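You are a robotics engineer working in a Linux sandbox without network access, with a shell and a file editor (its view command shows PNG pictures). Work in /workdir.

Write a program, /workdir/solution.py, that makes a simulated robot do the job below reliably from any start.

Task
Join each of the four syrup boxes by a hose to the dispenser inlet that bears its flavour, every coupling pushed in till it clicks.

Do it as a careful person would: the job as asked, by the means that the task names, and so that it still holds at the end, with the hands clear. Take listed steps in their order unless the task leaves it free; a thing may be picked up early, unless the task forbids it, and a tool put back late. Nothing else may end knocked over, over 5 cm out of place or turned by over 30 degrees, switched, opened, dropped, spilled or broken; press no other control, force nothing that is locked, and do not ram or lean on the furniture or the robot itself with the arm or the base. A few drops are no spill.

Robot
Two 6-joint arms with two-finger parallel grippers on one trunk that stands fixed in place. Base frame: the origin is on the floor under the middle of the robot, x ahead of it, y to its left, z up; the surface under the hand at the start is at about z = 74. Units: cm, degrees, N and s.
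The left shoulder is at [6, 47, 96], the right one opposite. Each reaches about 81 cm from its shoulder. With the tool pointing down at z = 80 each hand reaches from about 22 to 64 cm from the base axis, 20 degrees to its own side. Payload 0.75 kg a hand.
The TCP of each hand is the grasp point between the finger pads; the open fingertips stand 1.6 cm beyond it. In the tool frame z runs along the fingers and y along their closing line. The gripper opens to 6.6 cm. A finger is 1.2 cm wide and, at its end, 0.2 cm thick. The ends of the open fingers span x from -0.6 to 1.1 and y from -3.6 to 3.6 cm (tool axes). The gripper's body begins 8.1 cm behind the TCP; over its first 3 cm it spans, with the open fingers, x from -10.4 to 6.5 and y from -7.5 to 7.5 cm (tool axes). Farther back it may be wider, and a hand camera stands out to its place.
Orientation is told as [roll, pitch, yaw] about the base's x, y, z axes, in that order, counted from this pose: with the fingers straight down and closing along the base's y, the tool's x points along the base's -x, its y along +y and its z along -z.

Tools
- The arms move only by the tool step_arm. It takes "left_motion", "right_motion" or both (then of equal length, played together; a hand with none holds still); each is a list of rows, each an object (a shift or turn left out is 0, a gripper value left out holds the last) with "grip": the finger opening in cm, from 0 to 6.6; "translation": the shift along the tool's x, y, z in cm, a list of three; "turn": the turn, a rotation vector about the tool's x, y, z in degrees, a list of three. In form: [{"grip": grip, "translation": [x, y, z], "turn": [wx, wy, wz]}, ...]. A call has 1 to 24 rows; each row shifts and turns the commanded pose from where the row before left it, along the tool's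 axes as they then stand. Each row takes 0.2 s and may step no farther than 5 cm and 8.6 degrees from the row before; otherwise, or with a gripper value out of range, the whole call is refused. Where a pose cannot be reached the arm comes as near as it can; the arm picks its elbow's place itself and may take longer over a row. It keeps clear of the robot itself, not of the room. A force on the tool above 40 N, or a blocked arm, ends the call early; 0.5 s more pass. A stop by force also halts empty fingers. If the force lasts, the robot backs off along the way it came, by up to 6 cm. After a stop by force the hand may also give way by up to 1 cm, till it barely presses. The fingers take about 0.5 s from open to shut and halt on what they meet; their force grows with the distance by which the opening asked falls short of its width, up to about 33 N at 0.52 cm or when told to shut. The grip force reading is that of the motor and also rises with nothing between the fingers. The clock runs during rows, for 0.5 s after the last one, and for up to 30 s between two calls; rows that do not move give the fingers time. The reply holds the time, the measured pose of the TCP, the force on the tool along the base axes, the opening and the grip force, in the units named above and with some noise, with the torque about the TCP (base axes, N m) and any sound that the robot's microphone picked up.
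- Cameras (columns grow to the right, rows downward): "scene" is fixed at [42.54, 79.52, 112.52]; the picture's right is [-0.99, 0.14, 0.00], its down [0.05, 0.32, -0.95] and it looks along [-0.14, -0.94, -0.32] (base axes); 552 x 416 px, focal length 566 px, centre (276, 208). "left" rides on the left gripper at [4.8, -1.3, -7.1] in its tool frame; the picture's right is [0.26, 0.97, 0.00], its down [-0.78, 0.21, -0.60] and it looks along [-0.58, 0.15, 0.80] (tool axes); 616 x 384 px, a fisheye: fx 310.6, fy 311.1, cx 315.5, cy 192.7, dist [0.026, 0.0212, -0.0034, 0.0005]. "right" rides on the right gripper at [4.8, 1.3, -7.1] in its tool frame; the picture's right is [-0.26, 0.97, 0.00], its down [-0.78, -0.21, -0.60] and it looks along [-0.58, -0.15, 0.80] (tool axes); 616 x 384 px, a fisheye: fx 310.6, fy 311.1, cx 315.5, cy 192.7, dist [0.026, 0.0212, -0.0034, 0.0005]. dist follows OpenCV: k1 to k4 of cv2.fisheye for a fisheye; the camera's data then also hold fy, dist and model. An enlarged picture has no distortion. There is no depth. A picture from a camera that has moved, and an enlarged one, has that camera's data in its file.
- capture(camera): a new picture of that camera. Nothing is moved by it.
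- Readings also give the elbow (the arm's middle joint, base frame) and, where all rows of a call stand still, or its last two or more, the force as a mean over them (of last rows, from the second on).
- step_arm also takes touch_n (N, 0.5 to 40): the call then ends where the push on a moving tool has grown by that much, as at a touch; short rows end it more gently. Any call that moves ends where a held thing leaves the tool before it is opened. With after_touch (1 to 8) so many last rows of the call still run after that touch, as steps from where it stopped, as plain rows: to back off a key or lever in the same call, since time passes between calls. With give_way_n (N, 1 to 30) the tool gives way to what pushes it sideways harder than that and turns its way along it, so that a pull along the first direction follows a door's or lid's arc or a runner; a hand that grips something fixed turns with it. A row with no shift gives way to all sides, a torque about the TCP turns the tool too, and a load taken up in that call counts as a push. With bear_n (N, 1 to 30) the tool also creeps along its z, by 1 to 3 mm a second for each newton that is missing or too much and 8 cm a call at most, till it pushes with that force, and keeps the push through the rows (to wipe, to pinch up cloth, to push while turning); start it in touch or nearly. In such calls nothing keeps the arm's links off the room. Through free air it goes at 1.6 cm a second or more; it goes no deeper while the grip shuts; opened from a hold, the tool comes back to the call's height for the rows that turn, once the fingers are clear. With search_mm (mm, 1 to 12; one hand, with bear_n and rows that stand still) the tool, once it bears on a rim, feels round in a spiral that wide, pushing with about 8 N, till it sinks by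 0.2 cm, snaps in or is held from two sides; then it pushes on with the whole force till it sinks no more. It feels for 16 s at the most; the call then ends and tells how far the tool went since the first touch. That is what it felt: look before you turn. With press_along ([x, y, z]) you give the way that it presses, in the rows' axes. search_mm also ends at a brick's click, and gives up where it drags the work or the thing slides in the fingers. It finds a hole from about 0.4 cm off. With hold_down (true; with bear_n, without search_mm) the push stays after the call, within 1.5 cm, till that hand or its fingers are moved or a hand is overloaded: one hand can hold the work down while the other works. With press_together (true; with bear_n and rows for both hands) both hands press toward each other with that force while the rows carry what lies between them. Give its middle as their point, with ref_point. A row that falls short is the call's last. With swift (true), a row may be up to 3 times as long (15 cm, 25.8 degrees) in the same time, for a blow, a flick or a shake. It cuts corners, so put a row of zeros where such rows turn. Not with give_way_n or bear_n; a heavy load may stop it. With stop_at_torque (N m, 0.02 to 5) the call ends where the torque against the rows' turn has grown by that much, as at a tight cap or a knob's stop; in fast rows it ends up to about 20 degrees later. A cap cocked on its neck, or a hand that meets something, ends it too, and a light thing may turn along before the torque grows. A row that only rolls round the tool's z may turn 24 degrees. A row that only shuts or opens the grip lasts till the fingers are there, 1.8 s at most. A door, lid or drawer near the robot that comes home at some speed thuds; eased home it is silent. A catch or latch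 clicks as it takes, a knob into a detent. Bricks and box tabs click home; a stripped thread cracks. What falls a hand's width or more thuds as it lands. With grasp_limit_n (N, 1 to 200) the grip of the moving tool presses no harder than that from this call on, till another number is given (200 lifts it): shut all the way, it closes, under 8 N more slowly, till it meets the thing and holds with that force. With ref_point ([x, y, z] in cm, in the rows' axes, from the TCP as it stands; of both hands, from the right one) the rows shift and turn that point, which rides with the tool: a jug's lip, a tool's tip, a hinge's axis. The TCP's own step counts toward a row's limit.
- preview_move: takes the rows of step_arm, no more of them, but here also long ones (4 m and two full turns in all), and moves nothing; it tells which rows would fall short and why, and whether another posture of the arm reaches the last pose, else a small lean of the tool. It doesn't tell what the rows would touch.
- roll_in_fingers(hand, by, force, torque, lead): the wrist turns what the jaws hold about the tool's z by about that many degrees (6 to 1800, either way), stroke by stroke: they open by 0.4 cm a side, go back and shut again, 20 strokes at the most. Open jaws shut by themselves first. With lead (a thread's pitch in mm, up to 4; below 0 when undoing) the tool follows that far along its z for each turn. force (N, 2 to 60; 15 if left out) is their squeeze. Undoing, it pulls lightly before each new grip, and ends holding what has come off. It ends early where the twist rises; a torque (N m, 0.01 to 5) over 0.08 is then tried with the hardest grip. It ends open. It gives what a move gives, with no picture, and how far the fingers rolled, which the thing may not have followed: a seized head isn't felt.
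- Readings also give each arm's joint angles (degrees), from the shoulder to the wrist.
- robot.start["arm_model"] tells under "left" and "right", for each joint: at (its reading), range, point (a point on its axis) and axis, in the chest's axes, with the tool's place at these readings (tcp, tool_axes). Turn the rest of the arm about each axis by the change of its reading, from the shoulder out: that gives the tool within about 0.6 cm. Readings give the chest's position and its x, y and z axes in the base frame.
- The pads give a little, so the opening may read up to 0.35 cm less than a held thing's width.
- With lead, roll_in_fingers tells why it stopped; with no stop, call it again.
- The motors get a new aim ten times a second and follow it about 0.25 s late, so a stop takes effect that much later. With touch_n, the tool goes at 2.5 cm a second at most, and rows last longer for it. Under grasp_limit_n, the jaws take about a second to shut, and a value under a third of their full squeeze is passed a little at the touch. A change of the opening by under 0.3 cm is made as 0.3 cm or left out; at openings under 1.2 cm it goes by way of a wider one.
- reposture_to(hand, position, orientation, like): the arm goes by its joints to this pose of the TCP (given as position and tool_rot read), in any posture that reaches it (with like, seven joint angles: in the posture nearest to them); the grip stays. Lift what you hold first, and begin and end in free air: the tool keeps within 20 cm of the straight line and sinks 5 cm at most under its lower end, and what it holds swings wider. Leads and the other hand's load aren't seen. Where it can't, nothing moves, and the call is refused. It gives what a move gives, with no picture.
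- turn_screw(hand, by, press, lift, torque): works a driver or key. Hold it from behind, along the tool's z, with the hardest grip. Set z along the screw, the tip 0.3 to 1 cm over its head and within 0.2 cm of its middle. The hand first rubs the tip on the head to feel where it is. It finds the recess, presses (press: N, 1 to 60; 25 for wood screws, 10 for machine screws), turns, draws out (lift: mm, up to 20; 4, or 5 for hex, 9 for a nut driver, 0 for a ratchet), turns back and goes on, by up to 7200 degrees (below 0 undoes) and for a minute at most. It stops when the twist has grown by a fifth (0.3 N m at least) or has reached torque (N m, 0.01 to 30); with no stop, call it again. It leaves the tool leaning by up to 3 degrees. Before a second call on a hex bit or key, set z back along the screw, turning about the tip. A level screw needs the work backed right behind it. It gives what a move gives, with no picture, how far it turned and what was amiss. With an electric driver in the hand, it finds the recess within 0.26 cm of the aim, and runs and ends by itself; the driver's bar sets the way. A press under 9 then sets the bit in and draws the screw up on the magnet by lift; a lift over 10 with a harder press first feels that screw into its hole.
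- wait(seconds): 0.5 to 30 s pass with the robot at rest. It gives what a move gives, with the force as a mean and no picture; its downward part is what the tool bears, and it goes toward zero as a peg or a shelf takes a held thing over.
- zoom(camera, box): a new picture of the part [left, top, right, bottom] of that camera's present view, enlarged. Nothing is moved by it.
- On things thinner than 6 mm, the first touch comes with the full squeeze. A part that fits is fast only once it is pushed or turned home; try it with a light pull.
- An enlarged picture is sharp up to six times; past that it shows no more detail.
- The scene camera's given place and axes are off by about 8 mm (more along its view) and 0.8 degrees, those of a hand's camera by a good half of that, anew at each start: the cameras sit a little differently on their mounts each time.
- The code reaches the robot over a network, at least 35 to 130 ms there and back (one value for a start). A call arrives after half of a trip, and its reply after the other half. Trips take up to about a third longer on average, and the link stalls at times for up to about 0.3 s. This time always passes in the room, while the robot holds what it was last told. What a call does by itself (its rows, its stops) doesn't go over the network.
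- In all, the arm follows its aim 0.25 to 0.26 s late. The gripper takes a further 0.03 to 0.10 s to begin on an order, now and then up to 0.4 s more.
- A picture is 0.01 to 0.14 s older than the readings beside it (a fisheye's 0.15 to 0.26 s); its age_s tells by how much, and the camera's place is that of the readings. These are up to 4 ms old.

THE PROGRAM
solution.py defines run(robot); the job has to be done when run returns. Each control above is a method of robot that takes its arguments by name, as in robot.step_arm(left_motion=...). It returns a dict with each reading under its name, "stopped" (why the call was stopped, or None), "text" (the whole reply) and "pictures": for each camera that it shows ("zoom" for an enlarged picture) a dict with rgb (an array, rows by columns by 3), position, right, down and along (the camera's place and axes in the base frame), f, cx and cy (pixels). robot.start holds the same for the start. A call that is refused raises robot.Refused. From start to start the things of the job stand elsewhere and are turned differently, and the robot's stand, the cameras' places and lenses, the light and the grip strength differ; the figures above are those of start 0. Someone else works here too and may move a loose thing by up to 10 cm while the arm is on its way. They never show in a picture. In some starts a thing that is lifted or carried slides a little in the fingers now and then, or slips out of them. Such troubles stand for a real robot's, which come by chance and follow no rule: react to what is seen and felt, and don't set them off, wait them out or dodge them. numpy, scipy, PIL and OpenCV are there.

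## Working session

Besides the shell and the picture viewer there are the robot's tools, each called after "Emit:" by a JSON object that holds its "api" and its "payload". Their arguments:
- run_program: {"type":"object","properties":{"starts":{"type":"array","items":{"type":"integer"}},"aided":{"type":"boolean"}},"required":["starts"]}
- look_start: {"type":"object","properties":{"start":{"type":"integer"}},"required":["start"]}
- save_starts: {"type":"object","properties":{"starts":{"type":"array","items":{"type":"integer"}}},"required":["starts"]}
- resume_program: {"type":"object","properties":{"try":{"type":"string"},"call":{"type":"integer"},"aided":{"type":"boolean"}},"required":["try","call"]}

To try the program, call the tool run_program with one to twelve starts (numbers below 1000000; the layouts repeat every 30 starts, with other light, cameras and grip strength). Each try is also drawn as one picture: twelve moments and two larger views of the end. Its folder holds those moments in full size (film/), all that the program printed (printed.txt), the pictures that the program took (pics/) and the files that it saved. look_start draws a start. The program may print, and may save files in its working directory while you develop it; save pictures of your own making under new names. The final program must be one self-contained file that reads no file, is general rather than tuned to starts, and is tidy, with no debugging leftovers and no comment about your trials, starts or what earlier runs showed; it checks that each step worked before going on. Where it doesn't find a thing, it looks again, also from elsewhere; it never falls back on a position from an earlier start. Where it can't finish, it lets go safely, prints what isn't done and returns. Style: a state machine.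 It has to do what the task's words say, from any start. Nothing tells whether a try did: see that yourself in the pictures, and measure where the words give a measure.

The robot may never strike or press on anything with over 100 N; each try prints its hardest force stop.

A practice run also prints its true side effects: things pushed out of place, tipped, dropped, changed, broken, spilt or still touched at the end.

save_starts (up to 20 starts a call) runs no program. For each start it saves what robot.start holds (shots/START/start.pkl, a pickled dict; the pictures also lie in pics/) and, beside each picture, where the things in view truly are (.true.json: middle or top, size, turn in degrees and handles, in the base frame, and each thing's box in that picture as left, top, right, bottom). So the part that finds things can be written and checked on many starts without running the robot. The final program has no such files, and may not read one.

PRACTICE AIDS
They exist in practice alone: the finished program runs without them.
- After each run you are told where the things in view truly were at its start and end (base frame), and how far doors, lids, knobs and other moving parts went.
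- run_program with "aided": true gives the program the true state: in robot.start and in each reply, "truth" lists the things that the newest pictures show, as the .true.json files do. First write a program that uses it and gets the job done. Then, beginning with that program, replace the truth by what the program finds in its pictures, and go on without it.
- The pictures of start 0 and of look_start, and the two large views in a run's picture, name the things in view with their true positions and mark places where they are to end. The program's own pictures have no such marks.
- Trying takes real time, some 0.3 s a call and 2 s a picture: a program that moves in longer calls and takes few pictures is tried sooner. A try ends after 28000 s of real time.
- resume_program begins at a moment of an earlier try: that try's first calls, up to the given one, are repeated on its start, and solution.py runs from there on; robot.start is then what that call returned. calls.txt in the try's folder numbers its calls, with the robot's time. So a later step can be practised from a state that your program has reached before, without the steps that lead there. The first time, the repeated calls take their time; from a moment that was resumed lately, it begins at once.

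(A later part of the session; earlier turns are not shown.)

View /workdir/tmp/v.png

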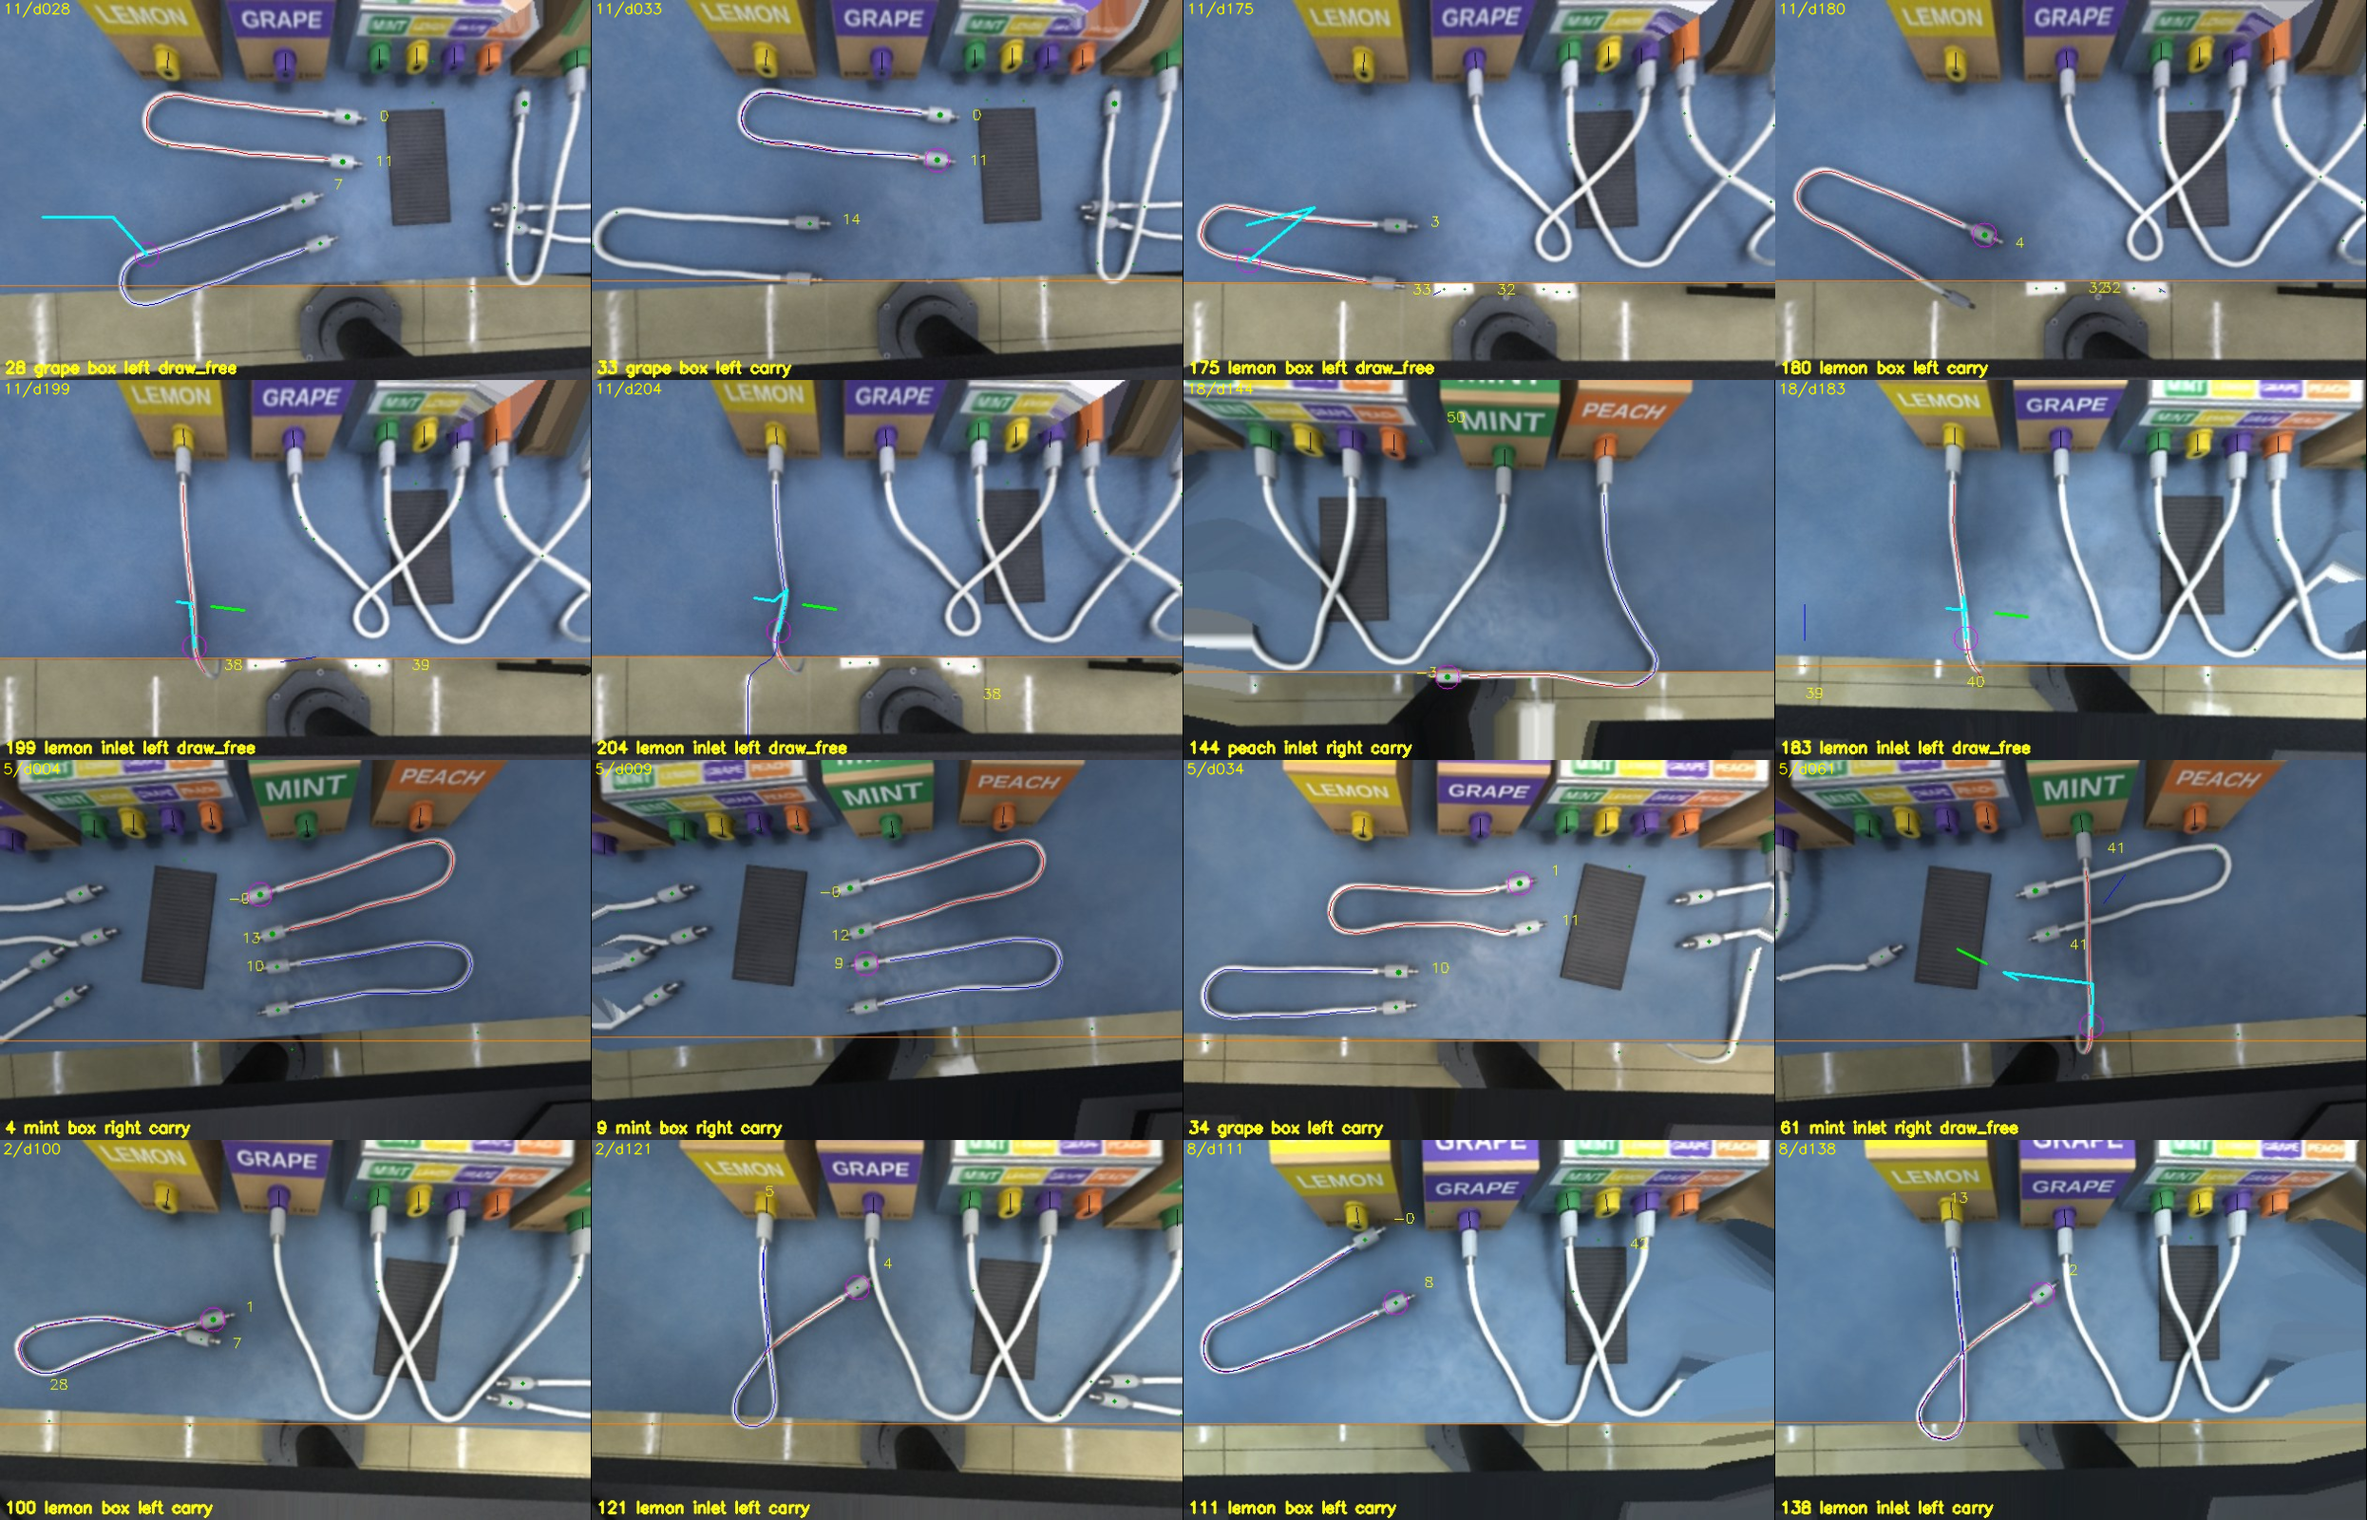

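```bash
cd /workdir; cat tmp/lay.py; python3 tmp/lay.py; cat dev/sim.py | head -330
```

```text
import json,glob,numpy as np,cv2
tiles=[]
for s in range(30):
    H={};box={};disp=None
    for f in glob.glob(f'shots/{s}/pics/*.true.json'):
        t=json.load(open(f)); t=t if isinstance(t,list) else t.get('things') or sum([v for v in t.values() if isinstance(v,list)],[])
        for x in t:
            if x['name']=='syrup hose': H[tuple(np.round(x['centre'],0))]=np.array(x['corners'])
            if 'box' in x['name']: box[x['name']]=x
            if 'disp' in x['name']: disp=x
            if 'mat' in x['name']: mat=x
    if disp: xf,yd=disp['centre'][0]-11.9,disp['centre'][1]
    else:
        xf=min((46,51,56),key=lambda v:abs(v-mat['centre'][0]-11.5)); yd=5*round(mat['centre'][1]/5)
    im=np.full((170,440,3),255,'u1'); px=lambda p:np.int32(np.stack([220-(p[...,1]-yd)*3.6,25+(xf-p[...,0])*3.6],-1))
    cv2.line(im,px(np.array([xf-29,yd-70])),px(np.array([xf-29,yd+70])),(0,140,255),1)
    for k in H.values():
        p=px(k)
        for a,b,z in zip(p,p[1:],k[:,2]): cv2.line(im,a,b,(0,0,0) if 74.2<z<74.8 else (0,0,255) if z>74.8 else (255,0,0),2)
    for b in box.values(): cv2.circle(im,px(np.array(b['centre'])-[11.6,0,0]),4,(0,150,0),-1)
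    cv2.putText(im,f'{s} xf{xf:.0f} yd{yd:.0f}',(3,14),0,.5,(200,0,0),1); cv2.rectangle(im,(0,0),(439,169),(180,180,180)); tiles.append(im)
cv2.imwrite('tmp/v.png',np.vstack([np.hstack(tiles[i:i+5]) for i in range(0,30,5)]))
"""Runs the real state machine on my own hose model, with drawn maps.  sim.py NAME cases... [k=v]"""
exec(open('/workdir/dev/ev.py').read())
import traceback, shutil
OPT = dict(slip=0.02, trouble=1, rounds=30)
R = None
def note(*a): R.log.append(' '.join(fmt(x) for x in a))

class Shot:
    def __init__(self, eye):
        w = R.w; self.eye, self.axes = eye, np.eye(3)
        self.hoses = [(w.nodes(i), w.coupling(i, 0), w.coupling(i, 1)) for i in range(w.count)]
    def ray(self, p): return -UP

def smooth(P):
    from scipy.interpolate import CubicSpline
    return CubicSpline(np.arange(len(P)), P)(np.arange(0, len(P) - .99, 1 / 4))

def draw_map(self, pictures, low, high, height):
    self.low, self.height = np.array(low[:2]), height; shot, w = pictures[-1], R.w; eye = shot.eye
    size = ((np.array(high[:2]) - self.low) / self.CELL).astype(int); self.points = self.point(np.indices(size).T + 0.5); K = 2
    im = np.full((size[1] * K, size[0] * K, 3), (140, 130, 90), 'u1')
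    grow = lambda p: (eye[2] - height) / np.maximum(eye[2] - np.asarray(p)[..., 2:], 5)
    px = lambda p: np.round((((eye + (np.asarray(p) - eye) * grow(p))[..., :2] - self.low) / self.CELL * K - 0.5) * 8).astype('i4')
    def poly(P, col): cv2.fillConvexPoly(im, px(np.array(P)), col, cv2.LINE_AA, 3)
    def bar(a, b, r, col):
        A, B = px(a).astype(float), px(b).astype(float); d = B - A; n = np.array([-d[1], d[0]]) / (np.hypot(*d) + 1e-6); s = r * grow(a)[0] / self.CELL * K * 8
        if np.hypot(*d) < 0.8 * np.linalg.norm(a - b) / self.CELL * K * 8: cv2.circle(im, A.astype('i4'), int(0.8 * s), col, -1, cv2.LINE_AA, 3)
        d = d / (np.hypot(*d) + 1e-6) * 5
        cv2.fillConvexPoly(im, np.array([A + n * s - d, B + n * s + d, B - n * s + d, A - n * s - d]).astype('i4'), col, cv2.LINE_AA, 3)
    segs = []
    for P, *C in shot.hoses:
        P = smooth(P); segs += [((a[2] + b[2]) / 2, a, b, 0.4, 235) for a, b in zip(P, P[1:])]
        for c in C: segs += [(c.at(3)[2], c.at(0), c.at(1.5), 0.33, 125), (c.at(3)[2] + .01, c.at(1.55), c.at(4.65), 0.9, 200), (c.at(3)[2], c.at(4.7), c.at(5.7), 0.5, 165)]
    segs.sort(key=lambda s: s[0])
    def paint(S):
        for z, a, b, r, g in S: bar(a, b, r, (int(g * .8),) * 3); bar(a, b, r - 0.13, (g,) * 3)
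    paint([s for s in segs if 40 < s[0] < 74])
    poly([(w.edge, w.yd - 62, 74), (w.edge, w.yd + 62, 74), (99, w.yd + 62, 74), (99, w.yd - 62, 74)], (95, 122, 150))
    poly([(w.xf + x, w.yd + y, 74.4) for x, y in ((-20.3, -4.5), (-20.3, 4.5), (-3.3, 4.5), (-3.3, -4.5))], (70, 70, 72))
    for (fl, kind), l in w.sockets.items():
        s = axes_along(l.axis)[1] * (5.5 if kind == 'box' else 4); b = l.at(2.2) * LEVEL
        poly([b + s + 74 * UP, b - s + 74 * UP, b - s + 86 * UP + 20 * l.axis, b + s + 86 * UP + 20 * l.axis], (175, 140, 90) if kind == 'box' else (110, 130, 150))
    paint([s for s in segs if s[0] >= 74])
    for (fl, kind), l in w.sockets.items(): bar(l.origin, l.at(2.2), 1.25, dict(lemon=(200, 170, 20), grape=(90, 50, 150), mint=(30, 130, 70), peach=(220, 110, 40))[fl])
    poly([(-30, -99, 89.5), (-30, 99, 89.5), (14.5, 99, 89.5), (14.5, -99, 89.5)], (35, 35, 35))
    im = cv2.GaussianBlur(cv2.resize(im, None, fx=1 / K, fy=1 / K, interpolation=cv2.INTER_AREA).astype('f4'), (0, 0), 0.6)
    im += R.noise.normal(0, 2, im.shape[:2])[..., None]
    self.clear = np.abs(self.points[..., 1] - eye[1] + 5 * np.sign(w.yd - eye[1])) < 37 if len(pictures) > 1 else np.ones(size[::-1], bool)
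    self.log = np.log(np.clip(im, 0, 255) + 15).astype('f4')
Map.__init__ = draw_map; HoseMap.BEAM = 1200
def join_views(p): pass
def socket_map(p): return None
def find_sockets(a): return dict(R.w.sockets)
def track_sockets(a, known): return dict(R.w.sockets), set(known)
Arm.calibrate_camera = lambda self: None
Arm.picture = lambda self: Shot(self.pose.to_base(self.camera))
Arm.close_up = lambda self, o, *a: o
Survey.amend = lambda *a: None

def others(i, e):
    w = R.w; P = []
    for j in range(w.count):
        Q = dense(w.nodes(j), 8); P.append(Q if j != i else Q[24:] if e == 0 else Q[:-24])
        P += [w.coupling(j, f).at(np.arange(0, 5.7, .4)[:, None]) for f in (0, 1) if (j, f) != (i, e)]
    return np.vstack(P)

def see_coupling(arm, guess, roughly):
    w = R.w; d, i, e = min((distance(w.coupling(i, e), guess) + 9 * (w.coupling(i, e).axis @ guess.axis < 0.85), i, e) for i in range(w.count) for e in (0, 1))
    c = w.coupling(i, e); body = c.at(np.arange(1, 5.3, 0.4)[:, None]); P = others(i, e); P = P[P[:, 2] > c.at(3)[2] + 0.3]
    hidden = (cdist(body[:, :2], P[:, :2]).min(1) < 0.6).mean() if len(P) else 0
    if d > 2.8 or not 74 < c.at(3.1)[2] < 77.2 or not -0.35 < c.axis[2] < 0.5 or hidden > 0.3:
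        note('  not seen', d, c.at(3.1)[2], c.axis[2], hidden); raise Covered('the coupling does not lie open where it was')
    return c
def see_held(arm, picture, held): return R.w.coupling(*R.key).to_tool(arm.pose) if R.key else held
def search_socket(arm, overview, flavour, guess): return min(R.w.sockets.values(), key=lambda s: np.linalg.norm(s.origin - guess.origin))
class Plugging:
    def __init__(self, arm, held, socket, flavour, roll):
        self.arm, self.socket, self.pose = arm, socket, lambda gap: plugging_pose(held, socket, gap, roll); front = self.pose(4.5)
        arm.travel(front.shifted(front.axes @ [0, -1.2 * arm.side, 0] + 0.7 * UP), step=3)
    inside = False
    def rehearse(self): pass
    def line_up(self): pass
    def press_home(self):
        self.arm.follow([self.pose(2.4), self.pose(0.1)], step=2); w = R.w; key = next(k for k, s in w.sockets.items() if np.linalg.norm(s.origin - self.socket.origin) < 1)
        f = w.frame(*R.key); w.set(*R.key, f.shifted(1.5 * self.socket.axis)); w.plugged[key] = R.key; R.key = None; w.run(0.4); return True

class Robot:
    class Refused(Exception): pass
    def __init__(self, st, seed):
        self.start = pickle.load(open(f'/workdir/shots/{st}/start.pkl', 'rb')); S, H = layout(st); rng = self.rng = np.random.default_rng([st, seed]); self.noise = np.random.default_rng(1)
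        self.w = w = World(S, 4, dict(Lg=rng.uniform(14, 19), mc=rng.uniform(10, 25), mu=rng.uniform(0.5, 0.9), muh=rng.uniform(0.6, 1.0)))
        self.name, self.log, self.ims, self.events, self.key, self.t, self.limit = f'{st}.{seed}', [], [], [], None, 0, 200
        for i, (a, b, bend) in enumerate(H[1] + H[-1]):
            j = rng.normal(0, 0.5, 3) * (seed > 0); j[0] = max(j[0], w.edge + 1.5 - min(a[0], b[0]), w.edge + 3 - bend[0]); w.place(i, a + j, b + j, bend + j + rng.normal(0, 0.7, 3) * (seed > 0), (rng.uniform(-3, 3), 0), lift=0.2)
        slow = False
        for k in (0, 2):
            C = crossings(types.SimpleNamespace(nodes=lambda i: w.nodes(i + k), yd=w.yd))
            if len(C) == 2:
                (p1, p2), want = [c[0] for c in C], [(1, 1), (1, -1), (-1, 1), (-1, -1)][(seed + k) % 4]; slow = True
                for i, sg in ((k, 1), (k + 1, -1)):
                    adr = w.m.jnt_qposadr[w.m.body(f'h{i}_0').jntadr[0]]; q = w.d.qpos[adr:adr + 7]; mid = (p1 + p2) / 2; L = np.linalg.norm((p2 - p1)[:2])
                    T = turn(np.cross(unit((p2 - p1) * LEVEL), UP) * sg * (want[1] - want[0]) * 0.45 / max(L, 4))
                    q[:3] = (mid + T @ (q[:3] * 100 - mid) + UP * (sg * (want[0] + want[1]) * 0.25 + 0.5 + 22 * abs(T[2, :2]).max())) / 100
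                    q[3:] = quat(T @ Rotation.from_quat(q[[4, 5, 6, 3]]).as_matrix())
                mujoco.mj_forward(w.m, w.d)
        for _ in range(1200 * slow): mujoco.mj_step(w.m, w.d); w.d.qvel *= 0.7
        w.settle()
        self.pose = {n: Arm(self, n).pose for n in ('left', 'right')}; self.opening = dict(left=6.6, right=6.6); self.user = None; self.tension = 0
        self.slippery = OPT['trouble'] and rng.random() < 0.2; self.meddle = rng.integers(0, 9) if OPT['trouble'] and rng.random() < 0.3 else -1
    def event(self, e): self.events.append(e); note('EVENT', e)
    def reply(self, stopped=None, force=np.zeros(3)):
        r = dict(self.start, stopped=stopped, text=stopped or '', time=self.t)
        for n, p in self.pose.items():
            r[n + '_position'] = p.position; r[n + '_tool_rot'] = Rotation.from_matrix(p.axes @ HAND_DOWN).as_euler('xyz', degrees=True)
            r[n + '_opening'] = self.opening[n]; r[n + '_force'] = force; r[n + '_grasp_force'] = min(self.limit, 33) + 2 * self.tension
        return r
    def reposture_to(self, hand, position, orientation, like): return self.reply()
    def wait(self, seconds): return self.reply()
    def capture(self, camera): return self.reply()
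    def parts(self):
        """Points, radii and names of all that is round."""
        w = self.w; P, r, N_ = [], [], []
        for i in range(w.count):
            Q = dense(w.nodes(i), 10); P += list(Q); r += [0.4] * len(Q); N_ += [(i, min(k // 10, N - 1), 1) for k in range(len(Q))]
            for e in (0, 1):
                s = np.arange(0, 5.7, .25); P += list(w.coupling(i, e).at(s[:, None])); r += list(np.where((s > 1.5) & (s < 4.7), .9, .45)); N_ += [(i, e, 0)] * len(s)
        return np.array(P), np.array(r), np.array(N_)
    def shut(self, n):
        P, r, names = self.parts(); h = self.pose[n]; L = h.to_tool(P); w = self.w
        inside = (abs(L[:, 0] - 0.3) < 0.55 + 0.5 * r) & (abs(L[:, 1]) < self.opening[n] / 2) & (L[:, 2] < 1.67) & (L[:, 2] > -2.5)
        if not inside.any(): self.opening[n] = 0; return
        groups = {}
        for k in np.flatnonzero(inside):
            i, j, hose = names[k]; g = (i, j // 3 if hose else j, hose); g = next((o for o in groups if o[0] == i and abs(L[groups[o][0], 1] - L[k, 1]) < 0.7 and abs(L[groups[o][0], 2] - L[k, 2]) < 1.2), g)
            groups.setdefault(g, []).append(k)
        G = sorted((max(v, key=lambda k: (r[k], -abs(L[k, 0] - 0.3))) for v in groups.values()), key=lambda k: (-r[k], L[k, 2])); k = G[0]
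        self.opening[n] = 2 * sum(r[o] for o in G if abs(L[o, 2] - L[k, 2]) < 0.7 * (r[o] + r[k])) - 0.08
        i, j, hose = names[k]; self.user = n; self.lifted = 0
        if len(G) > 1: note('  gripped', len(G))
        if hose: w.grab_hose(i, j, h); self.key = w.key; self.hose = i
        elif (i, j) in w.plugged.values(): self.event('took a plug')
        else:
            f, c = w.frame(i, j), w.coupling(i, j); w.set(i, j, f); w.d.eq_active[2 * i + j] = 1; self.key = w.key = i, j; w.hand = h; self.hose = None
            a = c.axis @ h.axes; a = h.axes @ unit(a * [1, 0, 1]); m = c.at(3.1); m = m - (h.to_tool(m)[1]) * h.axes[:, 1]
            w.rel = Pose(h.to_tool(f.position), h.axes.T @ f.axes); w.rel2 = Pose(h.to_tool(m - 3.1 * a), h.axes.T @ turn_between(c.axis, a) @ f.axes)
    def drop(self):
        if self.key: self.w.key = self.key; self.w.release()
        self.key, self.tension = None, 0
    def move_a_hose(self):
        w, rng = self.w, self.rng; free = [i for i in range(w.count) if not any(k[0] == i for k in w.plugged.values())]
        for _ in range(30 * bool(free)):
            i = rng.choice(free); s = rng.uniform(4, 10) * heading(rng.uniform(0, 7)); P = np.vstack([w.nodes(i), w.coupling(i, 0).origin, w.coupling(i, 1).origin]); O = np.vstack([dense(w.nodes(j)) for j in range(w.count) if j != i])
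            if min(cdist(dense(P + s), O).min(), cdist(dense(P), O).min()) > 1.6 and (P + s)[:, 0].min() > w.edge + 2 and (P + s)[:, 0].max() < w.xf - 3:
                adr = w.m.jnt_qposadr[w.m.body(f'h{i}_0').jntadr[0]]; w.d.qpos[adr:adr + 3] += s / 100; w.run(0.3); note('MOVED', i, s); return
    def step_arm(self, left_motion=None, right_motion=None, grasp_limit_n=None, **options):
        n, rows, w = ('left', left_motion, self.w) if left_motion else ('right', right_motion, self.w); self.limit = grasp_limit_n or self.limit; self.tension = 0
        for row in rows:
            self.t += 0.2; g = row.get('grip')
            if g == 4.2:
                self.meddle -= 1
                if self.meddle == -1: self.move_a_hose()
            if g == 0: self.shut(n)
            elif g is not None:
                if self.user == n: self.drop(); self.user = None
                self.opening[n] = g
            a = self.pose[n]; b = self.pose[n] = Pose(a.position + a.axes @ row.get('translation', np.zeros(3)), a.axes @ turn(np.radians(row.get('turn', np.zeros(3)))))
            if self.key and self.user == n:
                w.pull = 0; w.key = self.key; w.follow([b], 99); self.lifted += 1; self.tension = w.pull if w.pull > 6 and self.lifted > 2 else 0
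                if self.tension > 20:
                    w.run(0.1); w.pull = 0; w.follow([b], 99)
                    if w.pull > 20:
                        w.follow([a], 99); self.pose[n] = a
                        if self.limit < 5 and len(rows) <= 3: self.event('guard'); return self.reply()
                        self.event('TAUT'); return self.reply('force')
                if self.hose is None and self.rng.random() < (OPT['slip'] if self.lifted == 4 else 0.004 * self.slippery):
                    self.event('slip'); self.drop(); self.opening[n] = 0; return self.reply('the held thing left the tool')
        if self.key and self.user == n: w.run(0.2)
        h, force = self.pose[n], np.zeros(3)
        if self.user is None and h.position[2] < 79:
            tips = h.to_base(grid([-0.2, 0.3, 0.8], np.array([-1, 1]) * (self.opening[n] / 2 + 0.1), [1.67])); P, r, _ = self.parts()
            if tips[:, 2].min() < 74 or ((cdist(tips[:, :2], P[:, :2]) < 0.6 * r) & (tips[:, 2:] < P[:, 2] + 0.5 * r) & (P[:, 2] < 75.3)).any(): force = 10 * UP
        return self.reply(force=force)

def truth_line(j):
    w = R.w; p = j.coupling.at(3.1)
    if j.grasp.on_hose:
        i = int(np.argmin([np.linalg.norm((dense(w.nodes(i)) - p)[:, :2], axis=1).min() for i in range(w.count)])); ks = [k for k, v in w.plugged.items() if v[0] == i]
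        return 'VHOSE' if len(ks) == 2 else 'OTHER' if j.anchor and (j.anchor in ks) == (len(j.tug.way) == 4) else ''
    d, i, e = min((distance(w.coupling(i, e), j.coupling), i, e) for i in range(w.count) for e in (0, 1)); ks = [k for k, v in w.plugged.items() if v[0] == i]
    return 'PHANTOM' if d > 2.5 else 'WRONG' if ks != ([j.anchor] if j.anchor else []) else ''
def keep(what, *a):
    if what == 'ends': _kept['ends'] = a[1]
    if what == 'survey': _kept.pop('ends', None)
    if what == 'plan':
        j, arm = a; v = truth_line(j); kind = ('drag' if len(j.tug.way) == 4 else 'fetch') if j.grasp.on_hose else {'carry': '', 'put_down': 'shift'}[j.after_pick.__name__]
        text = f'{j.target[0][0]}{j.target[1][0]} {arm.name[0].upper()} {kind}{" ?" * j.doubtful} {v}'; R.story.append(' '.join(text.split()))
        im = draw_survey(j.survey, _kept.get('ends', ()), j.coupling, f'{R.name}:{len(R.ims)} {text}'); px = topdown(j.survey.map, k=1.5)[1]
        if j.grasp.on_hose:
            t = j.tug; cv2.polylines(im, [px([t.stretch.at(3.1)] + [p.position for p in t.way])], False, (0, 255, 255), 2); t.hint and cv2.line(im, px(t.hint.place.at(1)), px(t.hint.place.at(5.7)), (0, 255, 0), 2)
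        R.ims.append(im); note('MAP', len(R.ims) - 1, text)
        R.states.append((R.w.d.qpos.copy(), dict(R.w.plugged)))
_recover = Job.recover
def _rec(self, failed, trouble):
    R.story.append('!' + failed.__name__[:4] + ':' + ''.join(w[:3] for w in str(trouble).split() if len(w) > 3)[:12])
    if failed.__name__ == 'choose': R.ims.append(draw_survey(self.survey, _kept.get('ends', ()), None, f'{R.name}:{len(R.ims)} {trouble}'))
    if self.attempt > 12 or any(R.w.nodes(i)[:, 2].max() < 70 for i in range(4)): self.rounds = 999
    return _recover(self, failed, trouble)
Job.recover = _rec
_finish = Job.finish
Job.finish = lambda self: None

def play(case):
    global R
    name, st, seed = case; t = time.time(); R = Robot(st, seed); R.story, R.states = [], []; Job.MOST_ROUNDS = OPT['rounds']; j = Job(R); w = R.w
    try: j.run()
    except Exception: R.event('CRASH'); note(traceback.format_exc())
    pairs = [w.plugged.get((f, 'box'), (8,))[0] == w.plugged.get((f, 'inlet'), (9,))[0] for f in FLAVOURS]
    if any(w.nodes(i)[:, 2].max() < 70 for i in range(4)): R.events.append('LOST')
    elif len(w.plugged) == 8 and not all(pairs): R.events.append('MIXED')
    ok = all(pairs) and not set(R.events) & {'TAUT', 'CRASH', 'took a plug'}
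    R.ims.append(cv2.resize(w.draw(R.name + ' end'), R.ims[0].shape[1::-1]))
    pickle.dump(dict(ims=[cv2.imencode('.jpg', i)[1] for i in R.ims], log=R.log, story=R.story, states=R.states), open(f'/workdir/tmp/sim/{name}_{R.name}.pkl', 'wb'))
    out = dict(name=R.name, ok=ok, rounds=j.rounds if j.rounds < 999 else -1, events=R.events, story=R.story, t=time.time() - t)
    with open(f'/workdir/tmp/sim/{name}.txt', 'a') as f: f.write(json.dumps(out) + '\n')

if __name__ == '__main__':
    name, cases = sys.argv[1], []; os.makedirs('/workdir/tmp/sim', exist_ok=True)
    for a in sys.argv[2:]:
        if a.endswith('.py'): exec(open(a).read())
        elif '=' in a: k, v = a.split('='); (OPT if k in OPT else globals())[k] = eval(v)
        else:
            st, seed = a.split('.'); cases += [(name, s, int(seed)) for s in (range(30) if st == 'all' else sorted({c[0] for c in CROSS}) if st == 'x' else map(int, st.split(',')))]
    if os.path.exists(f'/workdir/tmp/sim/{name}.txt'): os.remove(f'/workdir/tmp/sim/{name}.txt')
    with Pool(2) as pool: pool.map(play, cases, 1)
```

View /workdir/tmp/v.png

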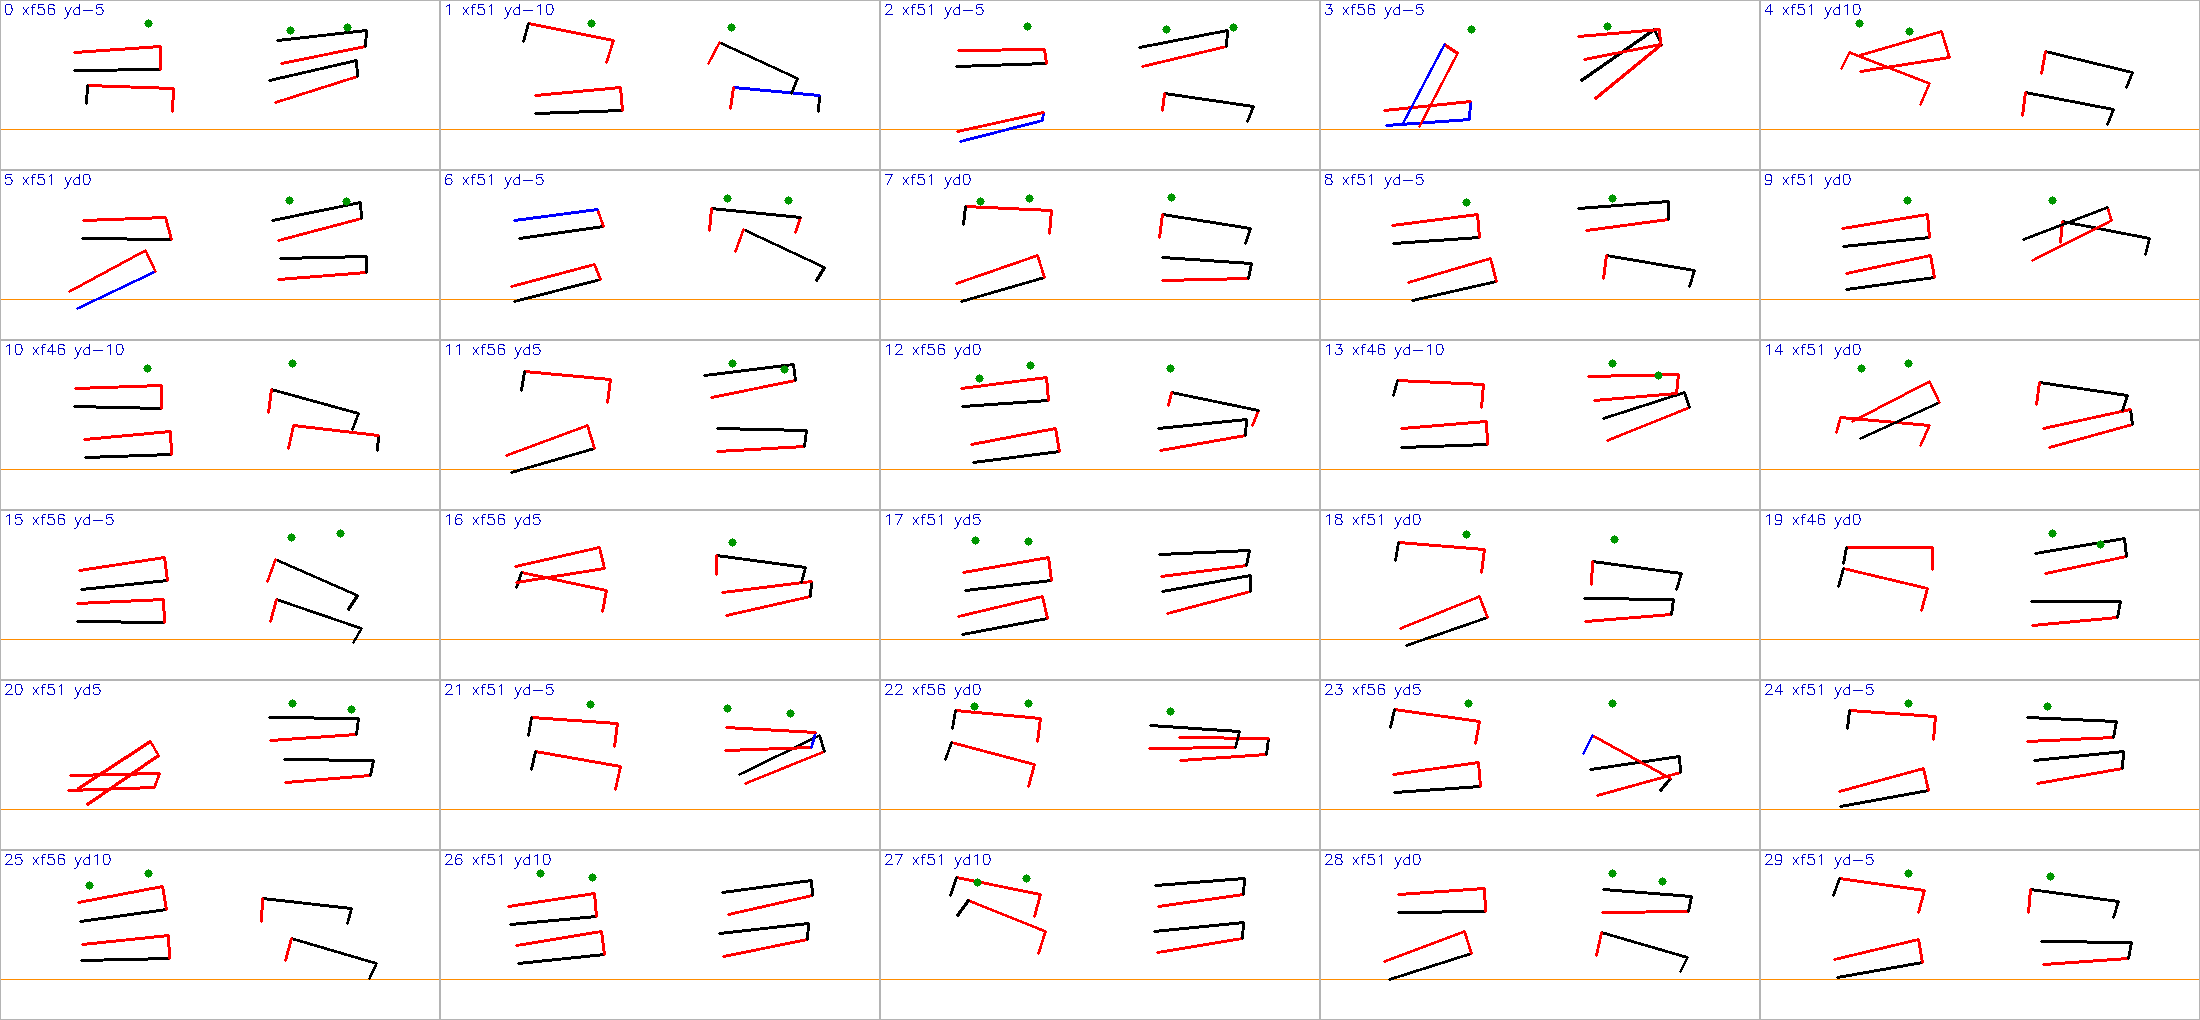

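```bash
cd /workdir; cat dev/ev.py; cat dev/world.py 2>/dev/null | head -200; ls dev
```

```text
"""Plays strategies on my hose model."""
exec(open('/workdir/dev/hs.py').read())
from multiprocessing import Pool
from collections import Counter
note = lambda *a: None
LAY = {}
CROSS = {(1,-1),(3,1),(3,-1),(4,1),(6,-1),(9,-1),(10,-1),(12,-1),(13,-1),(14,1),(14,-1),(16,1),(16,-1),(19,1),(20,1),(21,-1),(22,-1),(23,-1),(27,1)}

def dense(P, k=4): return np.array([np.interp(np.arange(0, len(P) - .99, 1 / k), np.arange(len(P)), c) for c in P.T]).T

class TrueMap(HoseMap):
    def __init__(self, w):
        self.low, self.height = np.array([w.xf - 42, w.yd - 62]), 74.7; im = np.zeros((620, 270), 'u1')
        px = lambda p: np.round((np.asarray(p)[..., :2] - self.low) / self.CELL * 8 - 4).astype('i4')
        for i in range(w.count):
            cv2.polylines(im, [px(w.nodes(i))], False, 255, 4, 8, 3)
            for e in (0, 1):
                c = w.coupling(i, e); cv2.line(im, px(c.at(0.3)), px(c.at(5.7)), 255, 4, 8, 3)
                l = axes_along(unit(c.axis * LEVEL + 1e-6))[1] * 0.8
                cv2.fillConvexPoly(im, px(np.array([c.at(1.5) + l, c.at(4.7) + l, c.at(4.7) - l, c.at(1.5) - l])), 255, 8, 3)
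        self.white = cv2.GaussianBlur(im.astype('f4') / 255, (0, 0), 0.7)
        self.room = self.CELL * ndimage.distance_transform_edt(self.white < 0.6).astype('f4')

def true_survey(w, side):
    s = Survey.__new__(Survey); s.__dict__.update(fake_survey(w).__dict__); s.side = side; s.map = TrueMap(w); return s

def state(w, i, e):
    c = w.coupling(i, e); m = c.at(3.1)
    if m[2] < 73.5 or m[0] < w.edge: return 'fell'
    if m[2] > 77.2 or abs(c.axis[2]) > 0.33: return 'tilted'
    body = c.at(np.arange(1.5, 4.8, 0.5)[:, None])
    for j in range(w.count):
        P = dense(w.nodes(j), 6)
        if j == i: P = P[12:] if e == 0 else P[:-12]
        P = np.vstack([P] + [w.coupling(j, f).at(np.arange(0, 5.7, .5)[:, None]) for f in (0, 1) if (j, f) != (i, e)])
        P = P[P[:, 2] > m[2] + 0.4]
        if len(P) and cdist(P[:, :2], body[:, :2]).min() < 0.9: return 'covered'
    return 'open'

def crossings(w):
    A, B = dense(w.nodes(0), 2), dense(w.nodes(1), 2); out = []
    for a, b in zip(A, A[1:]):
        for c, d in zip(B, B[1:]):
            if abs(a - c)[:2].max() > 4: continue
            t, u = np.linalg.solve(np.c_[(b - a)[:2], (c - d)[:2]] + 1e-9 * np.eye(2), (c - a)[:2])
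            if 0 <= t < 1 and 0 <= u < 1: out.append((a + t * (b - a), (a + t * (b - a) - c - u * (d - c))[2]))
    return sorted(out, key=lambda o: abs(o[0][1] - w.yd))

def level(c): return lying(c.at(3.1), unit(c.axis * LEVEL + 1e-9))

class Play:
    def __init__(self, st, side, seed, both=False):
        if st not in LAY: LAY[st] = layout(st), arms_of(st), {}
        (S, H), self.arms, self.ways = LAY[st]; rng = self.rng = np.random.default_rng([st, side + 1, seed]); self.side, self.name = side, f'{st}{"L" if side > 0 else "R"}{seed}'
        self.w = w = World(S, 2, dict(Lg=rng.uniform(13, 19), mc=rng.uniform(15, 40), mu=rng.uniform(0.3, 0.8), muh=rng.uniform(0.6, 1.0)))
        for i, (a, b, bend) in enumerate(H[side]):
            j = rng.normal(0, 0.5, 3) * (seed > 0)
            w.place(i, a + j, b + j, bend + rng.normal(0, 1, 3) * (seed > 0), (rng.uniform(-3, 3), 0), lift=0.2)
        self.kind = seed % 4; C = crossings(w)
        if len(C) == 2:
            (p1, p2), want = [c[0] for c in C], [(1, 1), (1, -1), (-1, 1), (-1, -1)][self.kind]
            for i, sg in ((0, 1), (1, -1)):
                adr = w.m.jnt_qposadr[w.m.body(f'h{i}_0').jntadr[0]]; q = w.d.qpos[adr:adr + 7]; mid = (p1 + p2) / 2; L = np.linalg.norm((p2 - p1)[:2])
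                R = turn(np.cross(unit((p2 - p1) * LEVEL), UP) * sg * (want[1] - want[0]) * 0.45 / max(L, 4))
                q[:3] = (mid + R @ (q[:3] * 100 - mid) + UP * (sg * (want[0] + want[1]) * 0.25 + 0.5 + 22 * abs(R[2, :2]).max())) / 100
                q[3:] = quat(R @ Rotation.from_quat(q[[4, 5, 6, 3]]).as_matrix())
            mujoco.mj_forward(w.m, w.d); self.slow = True
            for _ in range(1500): mujoco.mj_step(w.m, w.d); w.d.qvel *= 0.7
        w.settle(); self.name += ''.join('BA'[int(c[1] > 0)] for c in crossings(w)); self.events, self.ims, self.arm = [], [], self.arms[side]
        self.outer, self.inner = ('lemon', 'grape') if side > 0 else ('peach', 'mint')
        self.snap('start')
    def snap(self, text): self.ims.append(self.w.draw(f'{self.name} {text}', self.side))
    def end(self, i, front): return int((self.w.coupling(i, 1).origin[0] > self.w.coupling(i, 0).origin[0]) == front)
    def handed(self, i):
        """The end from which the hose curves toward the inlets."""
        d = np.diff(self.w.nodes(i) * LEVEL, axis=0); return int(self.side * np.cross(d[:-1], d[1:])[:, 2].sum() < 0)
    def plugging(self, key):
        if key not in self.ways:
            s = fake_survey(self.w); r = {(a.side, t): plugging_roll(a, s, key, s.sockets[key], nominal_hold(t), 1) for a in self.arms.values() for t in (25, 35)}
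            self.ways[key] = {k: v for k, v in r.items() if v}
        return self.ways[key]
    def plan(self, i, e, key):
        """The best (cost, arm, grasp, direct) or None."""
        s = true_survey(self.w, self.side); c = level(self.w.coupling(i, e)); W = self.plugging(key) if key else {}; least = min([v[0] for v in W.values()] + [99]); plans = []
        for cost, arm, G, direct in [(v[0] - least, self.arms[a], [g for g in PLUGGING_GRASPS if g.tilt == t], True) for (a, t), v in W.items()] + [(8, a, SHIFTING_GRASPS, False) for a in self.arms.values()]:
            if plans and cost > min(p[0] for p in plans): continue
            if np.linalg.norm(c.origin - arm.shoulder) > 80: continue
            f = best_grasp(arm, s, c, G, [])
            if f: plans.append((cost + f[0], arm, f[1], direct, f[1].clutter(s.map, c)))
        self.survey = s
        return min(plans, key=lambda p: p[0], default=None)
    def take(self, i, e, key, tag):
        st = state(self.w, i, e)
        if st == 'fell': self.events.append(tag + ':fell'); self.snap(tag + ' fell'); raise Setback
        p = self.plan(i, e, key)
        bad = st if st != 'open' else 'nograsp' if p is None else 'crowded' if p[4] > 0.3 else None
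        if bad: self.events.append(f'{tag}:{bad}'); self.snap(f'{tag} {bad}')
        if p is None: p = 0, self.arm, Grasp(), False, 0
        self.before = level(self.w.coupling(i, e)); self.w.grab(i, e, p[2]); do_lift(self.w); self.grasp, self.user = p[2], p[1]
        return p[3]
    def lay(self, place, g):
        goal = g.pose(place); above = goal.raised_to(91); w = self.w
        w.follow(self.user.route(w.hand, above) + [goal.shifted(3 * UP), goal.shifted(0.3 * UP)], 3); w.run(0.3); w.release()
    def move(self, i, e, key, tag, carry=None):
        w = self.w
        for n in range(1, 5):
            if self.take(i, e, key, tag + 's' * (n > 1)):
                (carry or self.carry)(key); self.snap(tag)
                if w.pull > 4: self.events.append(tag + ':pull'); w.pull = 0
                return
            W = self.plugging(key); taker = self.arms[min(W, key=W.get)[0]]; anchor = next((self.survey.plugged[k] for k in w.plugged if k[0] == key[0]), None)
            self.events.append(f'shift{n}')
            self.lay(*resting_place(self.survey, self.user, self.grasp, taker, min(2 * n + 1, 8), self.before, anchor)); self.snap(tag + ' shifted')
        self.events.append(tag + ':stuck'); raise Setback
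    def carry(self, key): do_carry(self.w, self.user, key)

def run_one(job):
    name, st, side, seed = job; p = Play(st, side, seed)
    try: globals()[name](p)
    except Setback as e:
        if e.args: p.events.append('x:' + e.args[0][:20])
    if 1: pickle.dump([cv2.imencode('.jpg', i)[1] for i in p.ims], open(f'/workdir/tmp/ev/{name}_{p.name}.pkl', 'wb'))
    return job, p.name, p.events

def evaluate(names, seeds=(0,), cases=None):
    os.makedirs('/workdir/tmp/ev', exist_ok=True)
    for name in names:
        t = time.time(); jobs = [(name, st, side, s) for st, side in cases or [(st, side) for st in range(30) for side in (1, -1)] for s in seeds]
        with Pool(2) as pool: R = pool.map(run_one, jobs, 2)
        for grp, sel in (('apart', False), ('crossed', True)):
            Q = [r for r in R if (r[0][1:3] in CROSS) == sel]; bad = [r for r in Q if any(':' in e for e in r[2])]
            if Q: print(name, grp, f'{len(bad)}/{len(Q)} troubled', dict(sorted(Counter(e for r in Q for e in r[2]).items())), '\n     ', ' '.join(r[1] + '!' * any('fell' in e or 'stuck' in e or 'hang' in e for e in r[2]) + '!!' * ('LOST:' in r[2]) for r in bad)[:520], flush=True)
        print(f'   {time.time() - t:.0f} s', flush=True)

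def view(name, cases, cols=7):
    ims = []
    for c in cases:
        I = [cv2.imdecode(i, 1) for i in pickle.load(open(f'/workdir/tmp/ev/{name}_{c}.pkl', 'rb'))][:cols]; ims += I + [0 * I[0]] * (cols - len(I))
    sheet(ims, cols, '/workdir/tmp/v.png', 153)
__pycache__
at.py
build.sh
cal0.py
dbg.py
ed.py
errs.py
ev.py
exp1.py
fit0.py
geo1.py
geo2.py
geo3.py
hs.py
kin.py
lg.sh
lib.py
maps.py
mkres.py
models0.py
off.py
parts
parts_027
parts_029
parts_030
parts_037
parts_038
parts_039
parts_044
res.py
seq.py
show.py
sim.py
sr.py
stiff.py
stiff2.py
stiff3.py
stiff4.py
sum.py
truecam.py
x1.py
x2.py
```

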